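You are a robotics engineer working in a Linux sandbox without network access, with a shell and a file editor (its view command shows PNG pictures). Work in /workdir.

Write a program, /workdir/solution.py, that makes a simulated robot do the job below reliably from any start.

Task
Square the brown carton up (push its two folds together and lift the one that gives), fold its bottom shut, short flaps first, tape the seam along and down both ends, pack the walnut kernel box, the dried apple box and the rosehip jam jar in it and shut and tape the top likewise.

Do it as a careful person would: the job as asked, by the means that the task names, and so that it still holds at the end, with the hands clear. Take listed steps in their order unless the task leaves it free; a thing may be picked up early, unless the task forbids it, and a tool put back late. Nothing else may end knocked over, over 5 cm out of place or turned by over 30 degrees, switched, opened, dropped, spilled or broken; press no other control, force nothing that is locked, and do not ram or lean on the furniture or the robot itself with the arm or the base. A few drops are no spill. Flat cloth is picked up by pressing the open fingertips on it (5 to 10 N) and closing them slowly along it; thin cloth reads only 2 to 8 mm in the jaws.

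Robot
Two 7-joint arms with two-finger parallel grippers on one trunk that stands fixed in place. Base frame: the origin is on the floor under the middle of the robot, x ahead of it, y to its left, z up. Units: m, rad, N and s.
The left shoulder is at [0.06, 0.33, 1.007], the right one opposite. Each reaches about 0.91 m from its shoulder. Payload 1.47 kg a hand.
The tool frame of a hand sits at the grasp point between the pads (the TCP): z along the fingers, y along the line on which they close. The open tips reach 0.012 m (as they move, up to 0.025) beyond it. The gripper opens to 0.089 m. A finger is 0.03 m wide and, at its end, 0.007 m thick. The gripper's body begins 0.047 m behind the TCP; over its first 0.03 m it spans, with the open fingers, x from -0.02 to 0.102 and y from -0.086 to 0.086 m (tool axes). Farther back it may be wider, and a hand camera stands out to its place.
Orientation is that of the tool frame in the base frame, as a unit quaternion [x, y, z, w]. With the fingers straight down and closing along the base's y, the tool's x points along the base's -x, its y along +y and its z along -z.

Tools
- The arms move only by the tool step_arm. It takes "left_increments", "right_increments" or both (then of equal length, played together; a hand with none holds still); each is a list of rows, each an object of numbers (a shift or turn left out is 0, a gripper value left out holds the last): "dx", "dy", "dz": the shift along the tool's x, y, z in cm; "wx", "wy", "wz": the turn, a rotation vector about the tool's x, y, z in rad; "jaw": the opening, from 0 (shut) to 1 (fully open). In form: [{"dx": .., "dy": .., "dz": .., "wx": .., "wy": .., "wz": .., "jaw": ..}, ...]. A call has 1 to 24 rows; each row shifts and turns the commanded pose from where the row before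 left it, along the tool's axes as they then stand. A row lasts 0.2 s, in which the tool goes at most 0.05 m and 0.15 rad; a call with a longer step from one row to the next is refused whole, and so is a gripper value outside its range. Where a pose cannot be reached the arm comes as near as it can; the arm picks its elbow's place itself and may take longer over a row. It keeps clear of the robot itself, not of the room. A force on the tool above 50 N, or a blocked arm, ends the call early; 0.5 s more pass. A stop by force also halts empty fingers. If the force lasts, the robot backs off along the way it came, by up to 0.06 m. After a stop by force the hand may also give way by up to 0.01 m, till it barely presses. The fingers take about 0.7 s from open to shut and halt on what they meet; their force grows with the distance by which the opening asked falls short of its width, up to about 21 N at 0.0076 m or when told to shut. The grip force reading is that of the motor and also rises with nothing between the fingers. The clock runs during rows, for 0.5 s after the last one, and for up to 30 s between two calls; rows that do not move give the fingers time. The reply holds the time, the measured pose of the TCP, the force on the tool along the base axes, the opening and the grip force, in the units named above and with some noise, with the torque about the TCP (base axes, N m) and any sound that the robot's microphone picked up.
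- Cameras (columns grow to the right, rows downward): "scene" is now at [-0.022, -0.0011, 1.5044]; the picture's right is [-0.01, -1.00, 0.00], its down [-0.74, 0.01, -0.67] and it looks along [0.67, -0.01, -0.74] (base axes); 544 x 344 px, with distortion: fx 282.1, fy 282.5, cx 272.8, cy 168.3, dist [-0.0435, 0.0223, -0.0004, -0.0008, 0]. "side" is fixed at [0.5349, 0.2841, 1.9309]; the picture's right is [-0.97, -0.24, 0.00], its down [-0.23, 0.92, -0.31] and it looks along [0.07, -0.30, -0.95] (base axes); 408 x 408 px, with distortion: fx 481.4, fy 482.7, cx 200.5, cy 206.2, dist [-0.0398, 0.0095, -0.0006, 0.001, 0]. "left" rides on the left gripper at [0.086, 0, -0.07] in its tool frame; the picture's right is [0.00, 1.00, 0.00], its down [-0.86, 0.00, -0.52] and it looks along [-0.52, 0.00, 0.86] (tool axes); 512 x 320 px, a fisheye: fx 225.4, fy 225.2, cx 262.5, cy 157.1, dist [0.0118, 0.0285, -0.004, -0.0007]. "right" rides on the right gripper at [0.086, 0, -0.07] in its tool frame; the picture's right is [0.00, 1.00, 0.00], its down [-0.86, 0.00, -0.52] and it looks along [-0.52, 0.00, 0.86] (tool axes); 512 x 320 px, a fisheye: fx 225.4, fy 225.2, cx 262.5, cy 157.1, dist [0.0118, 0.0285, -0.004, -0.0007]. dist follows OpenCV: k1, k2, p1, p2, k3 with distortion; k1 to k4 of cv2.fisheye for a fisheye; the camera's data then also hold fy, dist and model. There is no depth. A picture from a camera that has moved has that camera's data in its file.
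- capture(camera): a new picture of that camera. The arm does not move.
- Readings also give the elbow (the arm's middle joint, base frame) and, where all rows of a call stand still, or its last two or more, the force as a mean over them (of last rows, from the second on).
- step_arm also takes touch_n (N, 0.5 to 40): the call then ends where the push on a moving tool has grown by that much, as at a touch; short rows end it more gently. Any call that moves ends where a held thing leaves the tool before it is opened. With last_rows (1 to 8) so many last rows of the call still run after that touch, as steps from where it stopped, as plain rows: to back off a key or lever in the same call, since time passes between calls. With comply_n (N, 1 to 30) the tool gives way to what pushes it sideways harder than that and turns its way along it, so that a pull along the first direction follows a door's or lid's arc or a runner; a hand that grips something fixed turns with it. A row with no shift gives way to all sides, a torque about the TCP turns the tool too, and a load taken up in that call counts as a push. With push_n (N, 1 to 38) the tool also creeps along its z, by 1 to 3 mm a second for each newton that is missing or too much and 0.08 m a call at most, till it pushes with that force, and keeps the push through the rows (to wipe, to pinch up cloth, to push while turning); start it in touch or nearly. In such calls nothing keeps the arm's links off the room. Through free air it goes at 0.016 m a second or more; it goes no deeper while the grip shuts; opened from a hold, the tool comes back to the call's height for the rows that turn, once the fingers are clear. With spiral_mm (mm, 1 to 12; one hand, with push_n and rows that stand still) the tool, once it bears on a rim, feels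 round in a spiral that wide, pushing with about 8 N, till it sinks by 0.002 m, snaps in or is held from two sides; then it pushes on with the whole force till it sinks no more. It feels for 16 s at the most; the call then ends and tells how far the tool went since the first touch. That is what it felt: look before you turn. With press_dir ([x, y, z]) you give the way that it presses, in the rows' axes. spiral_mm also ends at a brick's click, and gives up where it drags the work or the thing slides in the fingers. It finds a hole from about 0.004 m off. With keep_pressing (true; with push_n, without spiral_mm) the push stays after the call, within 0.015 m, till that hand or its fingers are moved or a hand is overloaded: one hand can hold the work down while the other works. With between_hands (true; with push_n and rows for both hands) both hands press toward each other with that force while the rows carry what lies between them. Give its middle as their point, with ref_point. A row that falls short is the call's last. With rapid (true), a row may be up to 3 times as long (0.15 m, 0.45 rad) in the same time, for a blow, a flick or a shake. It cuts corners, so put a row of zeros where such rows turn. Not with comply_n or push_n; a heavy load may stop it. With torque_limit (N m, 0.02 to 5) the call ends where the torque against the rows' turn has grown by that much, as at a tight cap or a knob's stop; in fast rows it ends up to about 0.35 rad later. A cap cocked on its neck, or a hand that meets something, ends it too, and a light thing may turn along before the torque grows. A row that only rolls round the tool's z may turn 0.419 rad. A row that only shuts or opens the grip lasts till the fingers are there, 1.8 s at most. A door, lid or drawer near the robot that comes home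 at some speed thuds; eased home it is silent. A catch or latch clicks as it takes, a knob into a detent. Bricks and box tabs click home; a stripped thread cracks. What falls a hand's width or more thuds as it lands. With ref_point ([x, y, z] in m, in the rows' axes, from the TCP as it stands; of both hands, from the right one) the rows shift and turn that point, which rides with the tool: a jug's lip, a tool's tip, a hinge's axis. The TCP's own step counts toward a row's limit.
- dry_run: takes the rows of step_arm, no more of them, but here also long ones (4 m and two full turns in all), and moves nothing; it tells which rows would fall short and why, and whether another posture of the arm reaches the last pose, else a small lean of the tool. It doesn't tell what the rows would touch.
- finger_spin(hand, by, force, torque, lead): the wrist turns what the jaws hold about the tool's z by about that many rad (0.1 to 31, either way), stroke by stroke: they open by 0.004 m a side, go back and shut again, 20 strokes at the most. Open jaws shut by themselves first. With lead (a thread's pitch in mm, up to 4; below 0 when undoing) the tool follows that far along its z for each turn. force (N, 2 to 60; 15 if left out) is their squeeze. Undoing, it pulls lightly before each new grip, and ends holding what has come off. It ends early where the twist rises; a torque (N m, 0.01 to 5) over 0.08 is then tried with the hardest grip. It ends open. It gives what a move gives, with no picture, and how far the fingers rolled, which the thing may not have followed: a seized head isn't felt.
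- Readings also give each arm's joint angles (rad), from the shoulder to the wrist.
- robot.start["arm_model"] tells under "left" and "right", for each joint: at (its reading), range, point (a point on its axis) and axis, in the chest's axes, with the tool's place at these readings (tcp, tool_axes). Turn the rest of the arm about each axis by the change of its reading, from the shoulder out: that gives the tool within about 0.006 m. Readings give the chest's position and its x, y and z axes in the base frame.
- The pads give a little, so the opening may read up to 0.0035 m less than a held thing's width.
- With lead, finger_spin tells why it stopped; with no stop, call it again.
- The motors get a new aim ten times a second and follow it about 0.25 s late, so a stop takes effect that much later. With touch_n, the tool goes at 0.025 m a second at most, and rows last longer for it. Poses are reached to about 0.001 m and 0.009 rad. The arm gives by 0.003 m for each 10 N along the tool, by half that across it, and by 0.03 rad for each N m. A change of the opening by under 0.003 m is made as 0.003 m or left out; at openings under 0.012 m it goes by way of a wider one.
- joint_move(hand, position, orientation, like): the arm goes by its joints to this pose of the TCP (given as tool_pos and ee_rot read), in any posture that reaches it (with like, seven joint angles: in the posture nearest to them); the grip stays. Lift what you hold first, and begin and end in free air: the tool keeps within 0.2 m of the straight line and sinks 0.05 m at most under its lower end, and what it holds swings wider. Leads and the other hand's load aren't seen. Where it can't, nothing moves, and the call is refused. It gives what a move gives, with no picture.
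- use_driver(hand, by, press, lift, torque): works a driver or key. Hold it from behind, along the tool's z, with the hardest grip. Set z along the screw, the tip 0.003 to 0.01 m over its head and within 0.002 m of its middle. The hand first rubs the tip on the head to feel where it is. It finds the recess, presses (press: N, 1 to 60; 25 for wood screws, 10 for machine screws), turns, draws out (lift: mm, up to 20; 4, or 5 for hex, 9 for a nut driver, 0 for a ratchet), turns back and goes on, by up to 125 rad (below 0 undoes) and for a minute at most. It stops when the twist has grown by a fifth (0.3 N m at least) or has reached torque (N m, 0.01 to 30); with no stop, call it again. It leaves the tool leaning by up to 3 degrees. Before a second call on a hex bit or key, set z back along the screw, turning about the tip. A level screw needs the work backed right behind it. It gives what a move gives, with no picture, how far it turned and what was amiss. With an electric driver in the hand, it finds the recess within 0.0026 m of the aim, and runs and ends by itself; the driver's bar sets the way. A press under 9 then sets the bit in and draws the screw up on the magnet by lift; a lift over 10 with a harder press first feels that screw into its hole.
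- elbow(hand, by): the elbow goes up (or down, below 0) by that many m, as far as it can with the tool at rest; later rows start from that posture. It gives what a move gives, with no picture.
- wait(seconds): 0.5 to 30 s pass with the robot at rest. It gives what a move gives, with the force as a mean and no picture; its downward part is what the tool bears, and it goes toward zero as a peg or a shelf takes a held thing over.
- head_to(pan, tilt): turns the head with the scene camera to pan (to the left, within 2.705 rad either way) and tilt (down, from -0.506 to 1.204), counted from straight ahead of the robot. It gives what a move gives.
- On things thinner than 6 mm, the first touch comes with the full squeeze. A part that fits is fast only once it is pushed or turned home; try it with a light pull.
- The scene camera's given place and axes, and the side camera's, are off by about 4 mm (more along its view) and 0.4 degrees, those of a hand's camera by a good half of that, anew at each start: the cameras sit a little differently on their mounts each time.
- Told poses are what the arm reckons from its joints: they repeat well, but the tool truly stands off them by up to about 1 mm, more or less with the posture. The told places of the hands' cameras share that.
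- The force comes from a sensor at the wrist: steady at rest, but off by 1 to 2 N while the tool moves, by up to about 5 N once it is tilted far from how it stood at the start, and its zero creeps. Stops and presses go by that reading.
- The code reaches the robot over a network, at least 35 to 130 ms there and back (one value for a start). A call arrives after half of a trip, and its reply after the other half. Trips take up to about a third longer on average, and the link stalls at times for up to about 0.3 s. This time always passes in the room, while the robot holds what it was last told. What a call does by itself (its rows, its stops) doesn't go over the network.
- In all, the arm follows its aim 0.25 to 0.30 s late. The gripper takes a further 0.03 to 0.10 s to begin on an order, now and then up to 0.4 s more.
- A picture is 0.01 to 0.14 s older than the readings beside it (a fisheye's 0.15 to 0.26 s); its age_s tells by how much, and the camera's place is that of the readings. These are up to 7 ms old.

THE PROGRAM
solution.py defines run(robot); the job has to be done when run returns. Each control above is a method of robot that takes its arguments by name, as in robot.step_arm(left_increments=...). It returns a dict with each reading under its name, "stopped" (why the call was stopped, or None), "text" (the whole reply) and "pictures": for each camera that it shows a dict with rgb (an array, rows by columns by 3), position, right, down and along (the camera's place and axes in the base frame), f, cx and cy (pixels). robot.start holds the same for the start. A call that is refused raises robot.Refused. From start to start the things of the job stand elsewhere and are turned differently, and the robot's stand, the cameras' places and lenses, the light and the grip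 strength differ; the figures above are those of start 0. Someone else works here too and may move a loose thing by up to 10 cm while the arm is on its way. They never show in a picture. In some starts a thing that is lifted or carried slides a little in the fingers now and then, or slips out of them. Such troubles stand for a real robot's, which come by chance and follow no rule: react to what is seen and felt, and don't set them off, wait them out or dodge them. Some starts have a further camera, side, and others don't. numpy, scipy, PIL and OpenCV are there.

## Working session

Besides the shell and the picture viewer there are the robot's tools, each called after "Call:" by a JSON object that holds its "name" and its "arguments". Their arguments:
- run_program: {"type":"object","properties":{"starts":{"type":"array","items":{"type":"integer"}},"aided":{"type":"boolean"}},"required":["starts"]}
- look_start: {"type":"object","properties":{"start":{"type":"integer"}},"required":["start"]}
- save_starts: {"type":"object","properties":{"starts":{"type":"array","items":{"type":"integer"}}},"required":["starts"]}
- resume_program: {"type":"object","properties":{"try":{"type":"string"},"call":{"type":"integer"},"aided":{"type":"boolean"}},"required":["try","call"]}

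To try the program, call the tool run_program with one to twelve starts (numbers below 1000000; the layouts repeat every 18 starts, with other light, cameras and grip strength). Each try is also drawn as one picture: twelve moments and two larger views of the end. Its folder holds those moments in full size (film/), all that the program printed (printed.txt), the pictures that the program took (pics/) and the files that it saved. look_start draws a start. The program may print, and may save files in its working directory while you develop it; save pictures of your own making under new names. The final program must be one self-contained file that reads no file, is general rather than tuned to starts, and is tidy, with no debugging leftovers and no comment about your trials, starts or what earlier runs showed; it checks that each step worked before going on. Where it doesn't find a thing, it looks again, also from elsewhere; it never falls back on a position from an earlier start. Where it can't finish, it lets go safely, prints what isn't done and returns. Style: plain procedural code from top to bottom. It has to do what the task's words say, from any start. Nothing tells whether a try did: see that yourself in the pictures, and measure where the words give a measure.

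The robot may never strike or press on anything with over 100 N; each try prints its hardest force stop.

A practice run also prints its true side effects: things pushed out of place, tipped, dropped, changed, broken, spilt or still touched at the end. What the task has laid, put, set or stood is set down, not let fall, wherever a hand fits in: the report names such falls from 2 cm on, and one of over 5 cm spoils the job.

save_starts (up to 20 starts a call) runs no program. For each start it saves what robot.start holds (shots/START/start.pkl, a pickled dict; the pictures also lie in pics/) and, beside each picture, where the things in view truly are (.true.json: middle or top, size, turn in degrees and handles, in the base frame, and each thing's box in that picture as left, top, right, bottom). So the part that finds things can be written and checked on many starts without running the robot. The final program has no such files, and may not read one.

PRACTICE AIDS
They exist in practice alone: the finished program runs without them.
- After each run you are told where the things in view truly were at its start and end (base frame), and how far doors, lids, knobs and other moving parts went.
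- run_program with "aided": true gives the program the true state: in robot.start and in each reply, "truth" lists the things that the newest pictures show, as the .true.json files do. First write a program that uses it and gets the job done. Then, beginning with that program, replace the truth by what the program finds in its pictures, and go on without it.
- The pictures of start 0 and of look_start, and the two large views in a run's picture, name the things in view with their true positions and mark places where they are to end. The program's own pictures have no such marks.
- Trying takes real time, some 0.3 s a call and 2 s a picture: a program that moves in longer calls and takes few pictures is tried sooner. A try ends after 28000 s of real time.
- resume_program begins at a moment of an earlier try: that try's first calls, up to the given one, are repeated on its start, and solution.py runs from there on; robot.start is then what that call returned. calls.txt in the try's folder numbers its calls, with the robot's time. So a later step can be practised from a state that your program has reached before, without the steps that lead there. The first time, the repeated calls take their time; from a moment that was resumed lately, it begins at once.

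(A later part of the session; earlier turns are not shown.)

```bash
cd /workdir; wc -l src/*.py solution.py; cat src/a_core.py
```

```text
   493 src/a_core.py
   455 src/b_see.py
   954 src/c_job.py
    76 src/dbg.py
   124 src/fake.py
    10 src/t.py
    34 src/t_drop.py
     3 src/t_full.py
    10 src/t_full2.py
  1877 solution.py
  4036 total
"""Makes up a flat carton, tapes its bottom, packs three goods in it and tapes its top.

A pose is a pair (position, rotation matrix) in the base frame. The carton's axes are
ex (across the seam, away from the robot) and ey (along the seam, to the left).
"""
import re
from contextlib import suppress

import cv2
import numpy as np
from scipy.spatial.transform import Rotation

X, Y, Z = np.eye(3)
HANDS = ('left', 'right')
TIP = np.array([0, 0, 0.025])           # end of the shut fingers, in the tool's axes
CAMERA = np.array([0.086, 0, -0.07])     # the hand camera, in the tool's axes
FULL_JAW = 0.0887
ARM_LENGTH = 0.635                      # from the shoulder to the wrist, nearly stretched

TABLE, TABLE_EDGE = 0.74, 0.51          # its height, and how far ahead it begins
LENGTH, WIDTH, HEIGHT, FLAP = 0.2, 0.143, 0.096, 0.07
WALL_SPAN = 0.14                        # a short wall, from crease to crease
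BOTTOM_UP, UPRIGHT = 0.167, 0.098       # height of the upper creases over the table
FLOOR = 0.008                           # height of the inner bottom over the table
BOARD = TABLE + 0.009
SPOT, SPOT_HEADING = np.array([0.61, -0.2, TABLE]), 54     # where both arms can work on the standing carton
GUN_SPOT = np.array([0.68, -0.53, TABLE])     # where the tape gun has room to turn round its middle
RIGHTING_SPOT = np.array([0.715, -0.51, TABLE])     # where it has room to fall over
CARTON, GUN, JAR = 'carton', 'tape gun', 'rosehip jam jar'
GOODS = {'walnut kernel box': (0.085, 0.052, 0.040),
         'dried apple box': (0.095, 0.055, 0.036),
         JAR: (0.052, 0.052, 0.064)}
PINCH, PACKING_SLIDE = 0.015, 0.065
SPLAY_MOST, SPLAY, SPLAY_REST = -108, -82, -57      # the near top flap: overbent, held open, let go
LYING_TILT, GUN_TILT = 8, 3             # the fingers lean toward the tape gun's head: as it lies, as it hangs
ROLLER = np.array([0.186, 0.034, 0.003])    # the gun's roller from the grasp point: ahead, to the right, down
HUB = np.array([0.082, -0.028, -0.023])     # the top of the roll's hub, likewise
TOE = np.array([0.193, 0, 0.032])           # the front end of its plate, likewise
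GUN_MIDDLE = 0.045                          # how far ahead of the grasp point its middle is
TOPPLED = {'upside down': (180, 3, 0.021),      # how else it can rest: its roll, its pitch, the height of the grasp point
           'on edge': (-90, 22, 0.05), 'handle up': (-90, -51, 0.135)}
TAPING_POSTURE = np.array([-0.9, 1.0, 0.9, 1.4, 1.0, 0.8, 1.5])    # from here the right arm gets round the carton
ROLLER_RADIUS, HUB_RADIUS, ROLL_RADIUS = 0.012, 0.037, 0.054
COLOURS = {'red': (0.85, 0.26, 0.25, 0.13), 'green': (-0.14, 0.52, 0.14, 0.17),     # log(R/G), log(G/B) and their spreads
           'gold': (0.24, 0.9, 0.14, 0.22), 'jam': (0.68, 0.42, 0.18, 0.16),
           'blue': (-0.3, -0.3, 0.22, 0.18), 'orange': (0.53, 0.95, 0.14, 0.25)}

link = {}       # the robot and what it told last
aim = {}        # the commanded pose of each hand
arms = {}       # the joints of each arm
laden = {}      # what each hand holds
seen = {}       # the place and heading in which each thing was seen last
heard = set()   # the sounds that were picked up
borrowed = {}   # where the tape gun lay and how it sat in the hand, until it is laid back


class GiveUp(Exception):
    """A step of the job cannot be done."""


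# ---------------------------------------------------------------- geometry

def vec(*values):
    return np.array(values, float)


def unit(v):
    return np.asarray(v, float) / np.linalg.norm(v)


def sin(degrees):
    return np.sin(np.radians(degrees))


def cos(degrees):
    return np.cos(np.radians(degrees))


def turn(axis, degrees):
    return cv2.Rodrigues(np.asarray(axis, float) * np.radians(degrees))[0]


def turn_vector(rotation):
    return Rotation.from_matrix(rotation).as_rotvec()


def heading_of(v):
    return float(np.degrees(np.arctan2(v[1], v[0])))


def wrap(degrees, period=360):
    return (degrees + period / 2) % period - period / 2


def pointing(heading, down=0):
    return vec(cos(heading) * cos(down), sin(heading) * cos(down), -sin(down))


def axes(heading):
    return pointing(heading), pointing(heading + 90)


def tool(fingers, camera):
    """The orientation with the fingers along one direction and the camera toward another."""
    z = unit(fingers)
    y = unit(np.cross(z, camera))
    return np.column_stack([np.cross(y, z), y, z])


def placed(point, rotation, spot=TIP):
    """The pose that brings a spot of the tool to a point."""
    return point - rotation @ spot, rotation


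def tip_on(point, normal, rotation):
    """The pose in which the shut fingertips touch a face at a point."""
    half = 0.015 * abs(normal @ rotation[:, 0]) + 0.006 * abs(normal @ rotation[:, 1])
    return placed(point + half * normal, rotation)


def shifted(pose, by):
    return pose[0] + by, pose[1]


def backed(pose, by):
    return pose[0] - by * pose[1][:, 2], pose[1]


def tip_reach(width):
    """How far the fingertips reach beyond the grasp point at an opening."""
    return float(np.interp(width, [0, 0.02, 0.04, 0.06, 0.075, FULL_JAW],
                           [0.025, 0.0245, 0.023, 0.02, 0.0165, 0.012]))


def between(a, b, part):
    swing = Rotation.from_rotvec(turn_vector(a[1].T @ b[1]) * part).as_matrix()
    return a[0] + (b[0] - a[0]) * part, a[1] @ swing


def steps_needed(a, b, step, swing):
    return max(1, int(np.ceil(max(np.linalg.norm(b[0] - a[0]) / step,
                                  np.linalg.norm(turn_vector(a[1].T @ b[1])) / swing))))


# ---------------------------------------------------------------- the arms

def read_arms(start):
    chest = np.array(start['chest position'])
    for hand, model in start['arm_model'].items():
        arms[hand] = dict(at=np.array(model['at']), limits=np.array(model['range']),
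                          points=np.array(model['point']) + chest,
                          axes=np.array([unit(a) for a in model['axis']]),
                          tcp=np.array(model['tcp']) + chest,
                          rotation=Rotation.from_matrix(np.array(model['tool_axes']).T).as_matrix())


def forward(hand, joints):
    """The tool's pose and the joints' points and axes at these joint angles."""
    arm = arms[hand]
    rotation, shift = np.eye(3), np.zeros(3)
    points, directions = np.zeros((7, 3)), np.zeros((7, 3))
    for i in range(7):
        points[i], directions[i] = rotation @ arm['points'][i] + shift, rotation @ arm['axes'][i]
        swing = cv2.Rodrigues(directions[i] * (joints[i] - arm['at'][i]))[0]
        rotation, shift = swing @ rotation, swing @ (shift - points[i]) + points[i]
    return (rotation @ arm['tcp'] + shift, rotation @ arm['rotation']), points, directions


def elbow_axes(hand, points):
    """Up and outward, seen across the line from the shoulder to the wrist."""
    line = unit(points[5] - points[1])
    up = unit(Z - line * line[2])
    return up, np.cross(up, line) * (1 if hand == 'left' else -1)


def solve(hand, target, joints, rounds=15, elbow=None):
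    """The joint angles nearest to the given ones that reach a pose, and by how much they miss it.

    With elbow, the elbow also leans outward by that many degrees.
    """
    for _ in range(rounds):
        (position, rotation), points, directions = forward(hand, joints)
        error = np.r_[target[0] - position, 0.3 * turn_vector(target[1] @ rotation.T)]
        jacobian = np.vstack([np.cross(directions, position - points).T, 0.3 * directions.T])
        if elbow is not None:
            up, outward = elbow_axes(hand, points)
            across = outward * cos(elbow) - up * sin(elbow)
            error = np.r_[error, (points[1] - points[3]) @ across]
            jacobian = np.vstack([jacobian, np.r_[np.cross(directions[:3], points[3] - points[:3]) @ across, np.zeros(4)]])
        miss = np.linalg.norm(error)
        if miss < 2e-4:
            break
        change = jacobian.T @ np.linalg.solve(jacobian @ jacobian.T + (1e-5 + 0.02 * miss) * np.eye(len(error)), error)
        joints = joints + change * min(1, 0.4 / np.abs(change).max())
    return joints, miss


def postures(hand, pose):
    """Joint angles for a pose, with the elbow more or less outward and the wrist bent either way."""
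    reach = backed(pose, 0.29)[0] - arms[hand]['points'][1]
    inward = np.radians(heading_of(reach)) * (-1 if hand == 'left' else 1)
    for elbow in (10, 25, 42, 60):
        joints, miss = solve(hand, pose, vec(inward - 0.6, 0.6, 0.8, 1.7, -0.5, 1, 0), 60, elbow)
        flipped = joints * vec(1, 1, 1, 1, 1, -1, 1) + np.pi * vec(0, 0, 0, 0, 1, 0, 1)
        for found, error in ((joints, miss), solve(hand, pose, flipped, 60, elbow)):
            if error < 1e-3:
                yield wrap(found, 2 * np.pi)


def ease(hand, joints, path):
    """How far, at the worst, the arm stays from its limits, its dead points and the table along a path."""
    low, high = arms[hand]['limits'].T
    worst = []
    for last, target in zip(path[:1] + path, path):
        count = steps_needed(last, target, 0.04, 0.2)
        for i in range(count):
            joints, miss = solve(hand, between(last, target, (i + 1) / count), joints)
            if miss > 1e-3:
                return -1
            points = forward(hand, joints)[1]
            up, outward = elbow_axes(hand, points)
            lean = np.arctan2((points[3] - points[1]) @ outward, (points[3] - points[1]) @ up)
            worst.append(min((joints - low).min(), (high - joints).min(), joints[3] - 0.5, lean + 0.35, 1.75 - lean,
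                             0.15 + abs(joints[1]), 0.15 + abs(joints[5]),
                             10 * max(0.45 - points[5, 0], points[5, 2] - TABLE - 0.125)))
    return min(worst) + 0.1 * np.mean(worst)


# ---------------------------------------------------------------- moving

def call(name, **arguments):
    reply = getattr(link['robot'], name)(**arguments)
    if name != 'capture':
        link['reply'] = reply
        heard.update(re.findall(r'\w+', ' '.join(re.findall('heard:(.*)', reply['text']))))
    return reply


def reading(hand, name):
    return link['reply'][hand + '_' + name]


def pose_of(hand):
    return np.array(reading(hand, 'tool_pos')), Rotation.from_quat(reading(hand, 'ee_rot')).as_matrix()


def force_on(hand):
    return np.array(reading(hand, 'wrist_force'))


def tip_of(hand):
    position, rotation = pose_of(hand)
    return position + rotation @ TIP


def rows_to(hand, poses, jaw):
    """The rows that take a hand's commanded pose through these poses."""
    rows = []
    for target in poses:
        position, rotation = aim[hand]
        values = np.r_[100 * rotation.T @ (target[0] - position), turn_vector(rotation.T @ target[1])]
        rows.append(dict(zip(('dx', 'dy', 'dz', 'wx', 'wy', 'wz'), np.round(values, 6).tolist())))
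        if jaw is not None:
            rows[-1]['jaw'] = min(1.0, float(jaw) / FULL_JAW)
        aim[hand] = target
    return rows


def left_below(hand):
    """Notes that what a hand held has to be looked for below it. The goods may then stand on the board or beside it."""
    name = laden.pop(hand)
    place, heading = seen[name]
    seen[name] = np.r_[aim[hand][0][:2], (TABLE + BOARD) / 2 if name in GOODS else place[2]], heading
    return name


def trouble_of(stop):
    """Words for a stop."""
    for hand in laden:
        if 'left the tool' in stop and (hand + ' hand' in stop or len(laden) == 1):
            return 'the %s slipped from the fingers' % left_below(hand)
    return 'the arms were stopped: ' + stop


def move(left=None, right=None, step=0.04, swing=0.13, rest=0, left_jaw=None, right_jaw=None, touch=None):
    """Takes each hand through its poses, in step with the other. True if a touch ended it."""
    paths = {hand: path if isinstance(path, list) else [path]
             for hand, path in zip(HANDS, (left, right)) if path is not None}
    jaws = dict(left=left_jaw, right=right_jaw)
    for hand in HANDS:
        if jaws[hand]:
            laden.pop(hand, None)
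    poses, last = {hand: [] for hand in paths}, dict(aim)
    for i in range(max(len(path) for path in paths.values())):
        targets = {hand: path[min(i, len(path) - 1)] for hand, path in paths.items()}
        count = max(steps_needed(last[hand], targets[hand], step, swing) for hand in paths)
        for hand in paths:
            poses[hand] += [between(last[hand], targets[hand], (j + 1) / count) for j in range(count)]
        last = targets
    for hand in paths:
        poses[hand] += [last[hand]] * rest
    for first in range(0, len(poses[hand]), 24):
        arguments = {hand + '_increments': rows_to(hand, poses[hand][first:first + 24], jaws[hand]) for hand in paths}
        reply = call('step_arm', **arguments, **({} if touch is None else {'touch_n': touch}))
        stop, wanted = reply['stopped'], dict(aim)
        if stop:
            aim.update({hand: pose_of(hand) for hand in HANDS})
        for hand, name in laden.items():
            if name != CARTON and reading(hand, 'width') < 0.008:
                raise GiveUp('the %s slipped from the fingers' % left_below(hand))
        if stop:
            if touch is not None and 'as was asked' in stop:
                return True
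            if 'left the tool' not in stop or any(hand + ' hand' in stop for hand in laden):
                raise GiveUp(trouble_of(stop))
            done = first + int(re.search(r'\d+', stop)[0]) - 1
            remaining = [poses[hand][done:] if hand in paths else wanted[hand] for hand in HANDS]
            return move(*remaining, step, swing, 0, left_jaw, right_jaw, touch)
        for hand in paths:
            if hand + ' hand out of reach' in reply['text']:
                aim[hand] = pose_of(hand)
                if np.linalg.norm(wanted[hand][0] - aim[hand][0]) > 0.015:
                    raise GiveUp('the %s hand cannot reach its place' % hand)
    return False


def go(hand, path, jaw=None, **options):
    return move(**{hand: path, hand + '_jaw': jaw}, **options)


def shift(hand, by, **options):
    return go(hand, shifted(aim[hand], by), **options)


def grip(hand, opening):
    """Sets the jaws, waits for them and tells their opening."""
    go(hand, aim[hand], jaw=opening, rest=5)
    return reading(hand, 'width')


def take(hand, name, least, most):
    """Shuts the jaws on a thing, and checks by their opening that they have it."""
    width = grip(hand, 0)
    if not least < width < most:
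        grip(hand, width + 0.014)
        raise GiveUp('the %s hand missed the %s' % (hand, name))
    laden[hand] = name


def feel(hand, by, force=2.0):
    """Moves slowly until the hand touches something. True if it did. The other hand keeps its push."""
    other = HANDS[hand == 'left']
    pushing_toward = aim[other]
    touched = shift(hand, by, step=0.003, touch=force)
    if np.linalg.norm(pushing_toward[0] - aim[other][0]) > 0.002:
        go(other, pushing_toward, step=0.005)
    return touched


def steady_force(hand):
    go(hand, aim[hand], rest=3)
    return force_on(hand)


def press(hand, direction, force, zero, depth=0.03):
    """Leans along a direction until the hand pushes with this force. True if it does."""
    gone = 0
    for _ in range(8):
        missing = force + (force_on(hand) - zero) @ direction
        if abs(missing) < 1.5:
            return True
        more = float(np.clip(0.0007 * missing, -0.008, min(0.008, depth - gone)))
        gone += more
        shift(hand, more * direction, step=0.004, rest=3)
    return False


def lowest(hand, joints):
    """The height of the lowest part of the hand, or of the tape gun in it."""
    position, rotation = forward(hand, joints)[0]
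    spots = [2 * TIP, 1.2 * CAMERA, vec(0, 0.08, -0.06), vec(0, -0.08, -0.06)]
    if hand == 'right' and hand in laden:
        spots.append(turn(Y, -GUN_TILT) @ TOE)
    return position[2] + min(rotation[2] @ spot for spot in spots)


def swing_to(hand, goal):
    """Takes the arm through free air to these joint angles. Where the hand would dip on the way, the shoulder lifts it."""
    for step in (0.6, 0.3, 0.15, 0.15):
        start = np.array(reading(hand, 'joint angles'))

        def way(part, lift):
            return start + (goal - start) * part - lift * sin(180 * part) * np.eye(7)[1]

        floor = min(lowest(hand, start), lowest(hand, goal), 1.0) - 0.01
        lift = max(np.arange(0, 1.1, 0.1), key=lambda lift: min(
            [floor] + [lowest(hand, way(part, lift)) for part in np.linspace(0.1, 0.9, 9)]))
        count = int(max(np.abs(goal - start).max(), 4 * lift) / step) + 1
        for joints in (way((i + 1) / count, lift) for i in range(count)):
            pose = forward(hand, joints)[0]
            try:
                reply = call('joint_move', hand=hand, position=pose[0].tolist(), like=joints.tolist(),
                             orientation=Rotation.from_matrix(pose[1]).as_quat().tolist())
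            except link['robot'].Refused as refusal:
                note('refused', hand, joints, refusal)
                if step > 0.15:
                    break
                continue
            aim[hand] = pose
            if reply['stopped']:
                aim.update({hand: pose_of(hand) for hand in HANDS})
                raise GiveUp(trouble_of(reply['stopped']))
        if np.abs(goal - reading(hand, 'joint angles')).max() < 0.25:
            return
    raise GiveUp('the %s arm did not get into its posture' % hand)


def plan(hand, paths):
    """The ease of the easiest of these paths, its number and the best posture to begin it in."""
    choices = [(ease(hand, joints, path), i, joints) for i, path in enumerate(paths) for joints in postures(hand, path[0])]
    return max(choices, key=lambda choice: choice[0], default=(-1, 0, None))


def enter(hand, *paths):
    """Swings the arm to the start of the easiest of these paths, in the best posture for it. Tells which."""
    score, i, joints = plan(hand, paths)
    if score < 0.06 or link.get("verbose"): note('enter', hand, i, score, joints)
    if score < 0:
        raise GiveUp('the %s hand cannot reach its work' % hand)
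    swing_to(hand, joints)
    return i


def rise(hand, height=1.08):
    """Lifts the hand, and draws it in as far as the arm's length asks."""
    lift = max(0, height - aim[hand][0][2]) * Z
    points = forward(hand, reading(hand, 'joint angles'))[1]
    wrist = points[5] + lift - points[1]
    excess = np.linalg.norm(wrist[:2]) - np.sqrt(ARM_LENGTH ** 2 - wrist[2] ** 2)
    shift(hand, lift - max(0, excess) * pointing(heading_of(wrist)))


def park(hand):
    """Lifts the hand clear and swings it out of the head camera's view."""
    rise(hand)
    swing_to(hand, vec(-1.3, 0.25, 0.8, 1.7, -0.2, 1.5, -0.4))


def let_go(hand):
    """Lowers what the hand holds until it rests, and opens the fingers."""
    feel(hand, min(0, TABLE + 0.005 - tip_of(hand)[2]) * Z)
    if laden[hand] != CARTON:
        left_below(hand)
    grip(hand, reading(hand, 'width') + 0.014)


def withdraw(hand):
    """Lifts the hand clear. It lets go of what it holds, but for the tape gun, which it lifts only near the carton."""
    if laden.get(hand) == GUN:
        if aim[hand][0][1] > GUN_SPOT[1] + 0.08:
            rise(hand, 1.16)
        return
    if hand in laden:
        let_go(hand)
    if aim[hand][0][2] < 1.0:
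        go(hand, backed(aim[hand], 0.05), step=0.02)
        rise(hand, 1.04)


def attempt(hands, step, *arguments):
    """Does a step. If it goes wrong, takes these hands clear and begins it anew."""
    for tries_left in range(5, -1, -1):
        try:
            return step(*arguments)
        except GiveUp as trouble:
            if not tries_left:
                raise
            print('Trying again, because %s.' % trouble)
            for hand in hands:
                with suppress(GiveUp):
                    withdraw(hand)


def view_from(hand, point, distance=0.31):
    """Brings the hand's camera to a clear view of a point."""
    outward = heading_of(point - arms[hand]['points'][1])
    for lean in (15, 30, 45):
        views = [[placed(point - distance * pointing(heading, 105 - lean),
                         tool(pointing(heading, 90 - lean), pointing(heading)), CAMERA)]
                 for heading in outward + vec(0, -25, 25)]
        if plan(hand, views)[0] > 0.3:
            break
    enter(hand, *views)
```

```bash
cd /workdir; sed -n 1,330p src/c_job.py
```

```text
# ---------------------------------------------------------------- squaring the carton

def fold_arc(angle):
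    """The way from the lower crease of the right wall to its upper one."""
    return WALL_SPAN * (Z * sin(angle) - Y * cos(angle))


def leaning(fold, angle):
    """The pose in which the right fingertips hold the right wall at an angle to the table."""
    lean, over = np.interp(angle, [30, 100], [0, 22]), np.interp(angle, [80, 110], [0, 1])
    point = fold - LENGTH * Y - 0.008 * X + (0.007 * over - 0.004) * Z + fold_arc(angle) * (1 - 0.09 * over)
    return placed(point - 0.003 * (Y * sin(angle) + Z * cos(angle)),
                  tool(-Z * cos(lean) + Y * sin(lean) + 0.15 * X, X), vec(0, -0.006, 0.025))


def draw_aside(ey):
    """From its left fold, draws the flat carton a little away from the goods under the left fingertips."""
    go('left', [shifted(aim['left'], 0.015 * Z), shifted(aim['left'], 0.015 * Z - 0.05 * ey)], step=0.02)
    feel('left', -0.025 * Z, 3)
    go('left', [shifted(aim['left'], -0.003 * Z), shifted(aim['left'], -0.003 * Z - 0.025 * ey)], step=0.005, rest=2)
    note('drawn', force_on('left'))
    shift('left', 0.02 * Z)


def push_folds(place, heading):
    """Pushes the two folds together and lifts the right one.

    On the way the carton is turned square to the table and slid clear of the goods.
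    """
    ex, ey = axes(heading)
    fold = place + (LENGTH / 2 - 0.001) * ey
    middle = fold - (LENGTH + WALL_SPAN) / 2 * ey
    end = middle + (LENGTH + WALL_SPAN) / 2 * Y
    room = min([seen[name][0][1] - 0.045 - end[1] for name in GOODS if abs(seen[name][0][0] - end[0]) < 0.17], default=1)
    slide = vec(0.65 - end[0], -np.clip(0.125 - room, 0, 0.07), 0)

    def carried(pose, part=1):
        swing = turn(Z, -heading * part)
        return middle + swing @ (pose[0] - middle) + slide * part, swing @ pose[1]

    left_spot, right_spot = vec(-0.008, 0.006, 0.025), vec(-0.008, -0.006, 0.025)
    left = placed(fold - 0.015 * ex + 0.005 * ey, tool(-Z - 0.16 * ey + 0.27 * ex, ex), left_spot)
    right = placed(fold - 0.015 * ex - (LENGTH + WALL_SPAN + 0.012) * ey,
                   tool(-Z - 0.09 * ey + 0.18 * ex, ex), right_spot)
    leant = tool(-Z - 0.7 * Y + 0.2 * X, X)
    enter('left', [shifted(left, 0.2 * Z - 0.04 * ex), left, carried(left), (carried(left)[0], leant)])
    enter('right', [shifted(right, 0.2 * Z - 0.04 * ex), right, leaning(end + slide, 85), leaning(end + slide, 135)])
    move([shifted(left, 0.1 * Z), shifted(left, 0.02 * Z)], [shifted(right, 0.1 * Z), shifted(right, 0.02 * Z)],
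         left_jaw=0, right_jaw=0, rest=1)
    correction = confirm(CARTON, lying_shape(2), *HANDS)[0] - place
    move(shifted(aim['left'], correction), shifted(aim['right'], correction))
    for _ in range(2):
        if feel('left', (TABLE - 0.005 - tip_of('left')[2]) * Z) and tip_of('left')[2] < TABLE + 0.0055:
            break
    else:
        if room < 0.06:
            draw_aside(ey)
        raise GiveUp('the left fingertips did not get down beside the fold')
    quiet('left tip', tip_of('left'))
    if feel('right', -0.0135 * Z) or not feel('right', 0.04 * ey, 4):
        raise GiveUp('the right fingertips did not find the fold')
    left, right = aim['left'], aim['right']

    def squeezed(angle, squeeze):
        part = np.clip((angle - 14) / 38, 0, 1)
        lift = turn(Z, heading) @ (fold_arc(angle) - fold_arc(2))
        return carried(shifted(left, -squeeze / 2 * ey), part), carried(shifted(right, lift + squeeze / 2 * ey), part)

    stages = [squeezed(*stage) for stage in ((3, 0.012), (5, 0.024), (8, 0.032), (14, 0.03), (22, 0.018),
                                             (32, 0.01), (42, 0.007), (52, 0.005))]
    move([stage[0] for stage in stages], [stage[1] for stage in stages], step=0.006, rest=3)
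    if not 2 < (force_on('left') - force_on('right'))[1] / 2 < 14:
        raise GiveUp('the fold did not give')
    go('left', placed(aim['left'][0] + aim['left'][1] @ left_spot + 0.004 * Z, leant, left_spot))
    go('right', [squeezed(angle, 0.004)[1] for angle in (62, 72, 80, 85)], step=0.01, rest=1)
    go('right', [squeezed(angle, 0.004)[1] for angle in (70, 55)], step=0.015)
    go('right', [shifted(aim['right'], fold_arc(angle) - fold_arc(55) - 0.002 * Y) for angle in (40, 25)], step=0.015)
    position, rotation = pose_of('left')
    move(shifted(aim['left'], 0.02 * Y + 0.1 * Z), shifted(aim['right'], -0.015 * Y))
    rise('left')
    seen[CARTON] = vec(end[0] + slide[0] + correction[0], (position + rotation @ left_spot)[1] - LENGTH / 2, TABLE), 0


def overbend_walls(place, angle):
    """Pins the lowest flap and leans the walls from their angle far past square, so that they spring back to it."""
    fold = place + LENGTH / 2 * Y
    pin = placed(fold - 0.125 * Y - (HEIGHT / 2 + FLAP - 0.015) * X + 0.009 * Z,
                 tool(pointing(-15, 28), Z), vec(-0.015, 0, 0.025))
    before = shifted(pin, -0.04 * X)
    way = [shifted(before, 0.2 * Z + 0.06 * Y), shifted(before, 0.05 * Z), before]
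    enter('left', way + [pin])
    go('left', way, jaw=0.012)
    go('left', pin, step=0.02)
    if not feel('left', -0.02 * Z, 3):
        raise GiveUp('the lowest flap was not found')
    pinning = shifted(aim['left'], -0.009 * Z - 0.004 * X)
    go('right', shifted(leaning(fold, angle - 3), -0.014 * Y))
    go('left', pinning, step=0.01, rest=3)
    zero = force_on('right')
    if not feel('right', 0.035 * Y, 3):
        raise GiveUp('the upper fold was not found')
    found = aim['right'][0] - leaning(fold, angle)[0] + 0.003 * Y
    go('right', [shifted(leaning(fold, angle), found * max(0, 1.3 - angle / 80))
                 for angle in range(angle + 4, 131, 10)], step=0.015, rest=3)
    for angle in range(133, 146, 3):
        go('right', leaning(fold, angle), rest=3)
        if np.linalg.norm(force_on('right') - zero) > 10:
            break
    go('right', [leaning(fold, angle) for angle in range(130, 59, -10)], step=0.02)
    shift('right', -0.03 * Y + 0.06 * Z)
    go('left', [shifted(pin, 0.004 * Z), before], step=0.02)
    go('left', [shifted(before, -0.03 * X), shifted(before, -0.03 * X + 0.25 * Z + 0.06 * Y)])
    park('right')


def square_up():
    """Makes the flat carton a square tube, and checks that it stays one."""
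    push_folds(*find(CARTON, lying_shape(2), 'right'))
    overbend_walls(seen[CARTON][0], 26)
    pictures = look('left')
    if not sight(CARTON, lying_shape(85), pictures):
        raise GiveUp('the carton did not stay square')


def stand_carton():
    """Takes the lying tube by its uppermost flap and stands it, bottom up, at the work spot."""
    place, heading = seen[CARTON]
    ex, ey = axes(heading)
    middle = place + 0.0745 * Z - 0.006 * ey
    reach, along = HEIGHT / 2 + FLAP - 0.008, 0.04
    edge = middle + WIDTH / 2 * Z - reach * ex + along * ey
    end = SPOT + WIDTH / 2 * axes(SPOT_HEADING)[0] + along * axes(SPOT_HEADING)[1]
    paths = []
    for slant in (-15, -30, -42):
        pinch = edge, tool(pointing(heading + slant), -ey)
        path = [shifted(backed(pinch, 0.07), 0.17 * Z), backed(pinch, 0.07), pinch]
        for part in np.linspace(0, 1, 7):
            position = edge + (end - edge) * part ** 2
            position[2] = TABLE + 0.025 + (reach + HEIGHT / 2 + FLAP) * sin(90 * part) + WIDTH * cos(90 * part)
            path.append((position, turn(Z, (SPOT_HEADING - heading) * part ** 2) @ turn(ey, 90 * part) @ pinch[1]))
        paths.append(path)
    path = paths[enter('left', *paths)]
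    go('left', path[1], jaw=0.04)
    confirm(CARTON, lying_shape(85), 'left')
    go('left', path[2], step=0.02)
    take('left', CARTON, 0.002, 0.007)
    go('left', path[3:], step=0.02, swing=0.09)
    shift('left', -0.012 * Z, rest=2)
    feel('left', -0.025 * Z, 1.5)
    grip('left', 0.035)
    go('left', backed(aim['left'], 0.07))
    rise('left')
    seen[CARTON] = SPOT, SPOT_HEADING
    if not sight(CARTON, standing_shape(BOTTOM_UP), look('left')):
        raise GiveUp('the carton does not stand')


# ---------------------------------------------------------------- folding the flaps

def flap_point(hinge, inward, angle, radius):
    """A point on a flap's outer face and that face's normal. The angle counts inward from upright."""
    normal = Z * sin(angle) - inward * cos(angle)
    return hinge + radius * (inward * sin(angle) + Z * cos(angle)) + 0.0015 * normal, normal


def pushing(top, heading, side, angle):
    """The pose in which a hand holds its short flap at an angle; side is 1 for the left, -1 for the right."""
    ex, ey = axes(heading)
    rotation = tool(pointing(heading - 90, np.interp(angle, [30, 100, 114], [3, 19, 31])), Z) if side > 0 \
        else tool(-Z + np.interp(angle, [-22, 0], [0, 0.12]) * ey + np.interp(angle, [20, 70], [0.35, 0.12]) * ex, ex)
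    return tip_on(*flap_point(top + side * LENGTH / 2 * ey - 0.004 * Z, -side * ey, angle, 0.056), rotation)


def twisting(top, heading, angle, along=0.083):
    """The pose in which the left hand has the end of the near long flap between its fingers."""
    ex, ey = axes(heading)
    outward = ex * sin(angle) + Z * cos(angle)
    return top - WIDTH / 2 * ex + 0.056 * outward + along * ey, tool(-ey, outward)


def drawing(top, heading, angle):
    """The pose in which the right fingertips hold the far long flap at an angle."""
    ex, ey = axes(heading)
    lean = np.interp(angle, [0, 80], [16, 0])
    point, normal = flap_point(top + WIDTH / 2 * ex, -ex, angle, np.interp(angle, [40, 90], [0.058, 0.052]))
    return tip_on(point, normal, tool(-Z * cos(lean) + ex * sin(lean) + 0.1 * ey, ex))


def closing(top, heading, angle):
    """The pose in which the nearer of the parted left fingertips holds the near long flap at an angle."""
    ex, ey = axes(heading)
    point, _ = flap_point(top - WIDTH / 2 * ex + 0.065 * ey, ex, angle, 0.057)
    return placed(point + 0.0145 * ex, tool(pointing(heading - 90, 15 * sin(angle)), Z), vec(-0.015, 0, 0.0245))


def steadying(top, heading):
    """The pose in which the left fingertips hold the shut carton beside the seam."""
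    ex, ey = axes(heading)
    return placed(top + 0.054 * ex + 0.02 * ey + 0.002 * Z, tool(pointing(heading - 130, 18), Z), vec(-0.015, 0, 0.025))


def reach_flaps(top, heading):
    """Brings both hands over the carton, in postures for all that follows until the tape is on."""
    ex, ey = axes(heading)
    enter('left', [shifted(pushing(top, heading, 1, -22), 0.12 * Z + 0.03 * ey), pushing(top, heading, 1, 114),
                   twisting(top, heading, 0, 0.138), twisting(top, heading, 62), closing(top, heading, 90),
                   steadying(top, heading)])
    enter('right', [shifted(pushing(top, heading, -1, -22), 0.09 * Z - 0.03 * ex), pushing(top, heading, -1, 0),
                    pushing(top, heading, -1, 114), drawing(top, heading, -25), drawing(top, heading, 90)])


def fold_short_flaps(top, heading):
    """Pushes both short flaps in at once, a little past level."""
    def both(*angles):
        return [[pushing(top, heading, side, angle) for angle in angles] for side in (1, -1)]

    move(*[[shifted(path[0], 0.05 * Z)] + path for path in both(-22)], left_jaw=0, right_jaw=0)
    move(*both(-15, 0, 15, 30, 45, 60, 75, 90, 100, 114), step=0.015, rest=4)
    pushes = [force_on(hand) for hand in HANDS]
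    move(*both(100, 85, 65, 50), step=0.02)
    move(shifted(aim['left'], 0.03 * Z + 0.08 * axes(heading)[1]), shifted(aim['right'], 0.04 * Z), rest=4)
    quiet('short', [push - force_on(hand) for hand, push in zip(HANDS, pushes)])
    if any(np.linalg.norm(push - force_on(hand)) < 1 for hand, push in zip(HANDS, pushes)):
        raise GiveUp('a short flap was not felt')


def fold_long_flaps(top, heading, near_angle):
    """Draws the carton back to the work spot by the near long flap, and folds both long flaps over the short ones.

    Ends with the left fingertips holding the seam.
    """
    holding = SPOT + (top[2] - TABLE + 0.01) * Z + 0.028 * axes(SPOT_HEADING)[0], tool(-Z, axes(SPOT_HEADING)[0])
    move(twisting(top, heading, near_angle, 0.138), shifted(holding, 0.085 * Z - 0.015 * X),
         left_jaw=0.04, right_jaw=FULL_JAW, rest=2)
    go('left', twisting(top, heading, near_angle), step=0.02)
    take('left', CARTON, 0.002, 0.007)
    seen[CARTON] = SPOT, SPOT_HEADING
    top, heading = top_of(top[2] - TABLE)
    go('left', twisting(top, heading, near_angle), step=0.005, swing=0.03, rest=1)
    go('right', [shifted(holding, 0.06 * Z), holding], step=0.015)
    go('left', [twisting(top, heading, angle) for angle in np.linspace(near_angle, 62, 9)], step=0.02, swing=0.08)
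    shift('right', 0.085 * Z)
    go('right', [shifted(drawing(top, heading, -25), 0.04 * Z), drawing(top, heading, -25)], jaw=0, step=0.025)
    go('right', [drawing(top, heading, angle) for angle in range(-15, 91, 15)], step=0.015)
    shift('right', -0.002 * Z)
    go('left', [twisting(top, heading, angle) for angle in (50, 36)], step=0.01)
    grip('left', 0.022)
    go('left', closing(top, heading, 25), step=0.02)
    zero = steady_force('left')
    go('left', [closing(top, heading, angle) for angle in (30, 45, 60, 75, 90, 96)], step=0.015, rest=3)
    if not press('left', -Z, 13, zero):
        raise GiveUp('the long flaps are not held down')
    shift('right', 0.08 * Z)
    go('right', shifted(aim['right'], 0.08 * Z - 0.1 * Y - 0.05 * X))


def top_of(height):
    return seen[CARTON][0] + height * Z, seen[CARTON][1]


def shut_flaps(height, near_angle):
    """Shuts the upper end, short flaps first, and keeps it shut with the left hand."""
    reach_flaps(*top_of(height))
    confirm(CARTON, standing_shape(height, (near_angle, 0, 0, 0)), *HANDS)
    fold_short_flaps(*top_of(height))
    if not sight(CARTON, standing_shape(height, (near_angle, 0, 56, 56)), look(*HANDS)):
        raise GiveUp('the carton with its short flaps folded was not seen')
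    fold_long_flaps(*top_of(height), near_angle)
    if not sight(CARTON, standing_shape(height, (90, 90, 90, 90)), look(*HANDS), 0.03):
        raise GiveUp('the long flaps are not shut')


# ---------------------------------------------------------------- taping

def over_gun(hold):
    return [shifted(hold, 0.14 * Z - 0.02 * X), shifted(hold, 0.06 * Z), hold]


def tipped(middle, heading, pitch, slide=0):
    """The right hand's pose when it has tipped the tape gun, which lay with its middle here, up on its front end."""
    toe = np.r_[middle[:2], TABLE + np.interp(pitch, [45, 62], [0, 0.002])] + (TOE[0] - GUN_MIDDLE) * pointing(heading)
    position, rotation = placed(toe, tool(-Z, pointing(heading)) @ turn(Y, -pitch), TOE + slide * X)
    return position, rotation @ turn(Y, np.interp(pitch, [10, 45], [LYING_TILT, GUN_TILT]))


def raising(handle, heading, slide=0):
    """The way on which the tape gun is slid to its spot, turned toward the robot and tipped up until it nearly hangs.

    Held out level, it would sag in the fingers.
    """
    middle, heading = handle + GUN_MIDDLE * pointing(heading), wrap(heading)
    turning = [(heading, 2)] + [(h, 2) for h in range(150, -31, -30)] + [(-60, 5), (-90, 10), (-115, 18)]
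    stages = [stage for stage in turning if stage[0] <= heading] + [(-130, 30), (-135, 41), (-135, 52), (-135, 62)]
    return [tipped(middle, heading, pitch, slide) for pitch in (0, 2)] \
        + [tipped(GUN_SPOT, *stage, slide) for stage in stages]


def lifting():
    """The way on from there: the tape gun stays close over the table until it hangs straight down."""
    return [shifted(tipped(GUN_SPOT, -135, pitch), up * Z) for pitch, up in ((70, 0.003), (78, 0.007), (87, 0.025))]


def rolled_over(hold, heading):
    """The way on which the hand rolls the upturned tape gun on to its edge, over its roll and the end of its handle."""
    ahead, aside = axes(heading)
    pivot = np.r_[hold[0][:2], TABLE] - 0.075 * ahead - 0.014 * aside
    swings = [turn(pointing(heading - 22), angle) for angle in np.linspace(0, 70, 5)]
    return [(pivot + swing @ (hold[0] - pivot), swing @ hold[1]) for swing in swings]


def fetch_gun(rest):
    """Slides the tape gun to its spot and turns it away from the robot. If it is upside down, rolls it on to its edge.

    The fingers slant as far as the arm's reach asks.
    """
    handle, heading = seen[GUN]
    outward, ahead = heading_of(handle - arms['right']['points'][1]), pointing(heading)
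    spot, goal = (GUN_SPOT, 0) if rest == 'flat' else (RIGHTING_SPOT, -60)
    for part, lean in [(part, lean) for part in (1, 0.6, 0.3, 0) for lean in (0, 20, 40)]:
        fingers = pointing(outward, 90 - lean)
        clear_of_roll = fingers if rest == 'flat' else fingers + max(0, 0.55 - fingers @ ahead) * ahead
        behind = GUN_MIDDLE + 0.03 + 0.045 * max(0, -fingers @ ahead) * (rest == 'on edge')
        offset = (TOE[2] + 0.01 * sin(lean)) * Z - behind * ahead
        swings = [turn(Z, by) for by in np.linspace(0, wrap(goal - heading) * part, 6)]
        ways = [over_gun((np.r_[handle[:2], TABLE] + GUN_MIDDLE * ahead + offset, rotation))
                + [(spot + swing @ offset, swing @ rotation) for swing in swings]
                for rotation in (tool(clear_of_roll, ahead), tool(fingers, -ahead)) if rotation[2, 0] > -0.2]
        rolls = rest == 'upside down' and part == 1 and not lean
```

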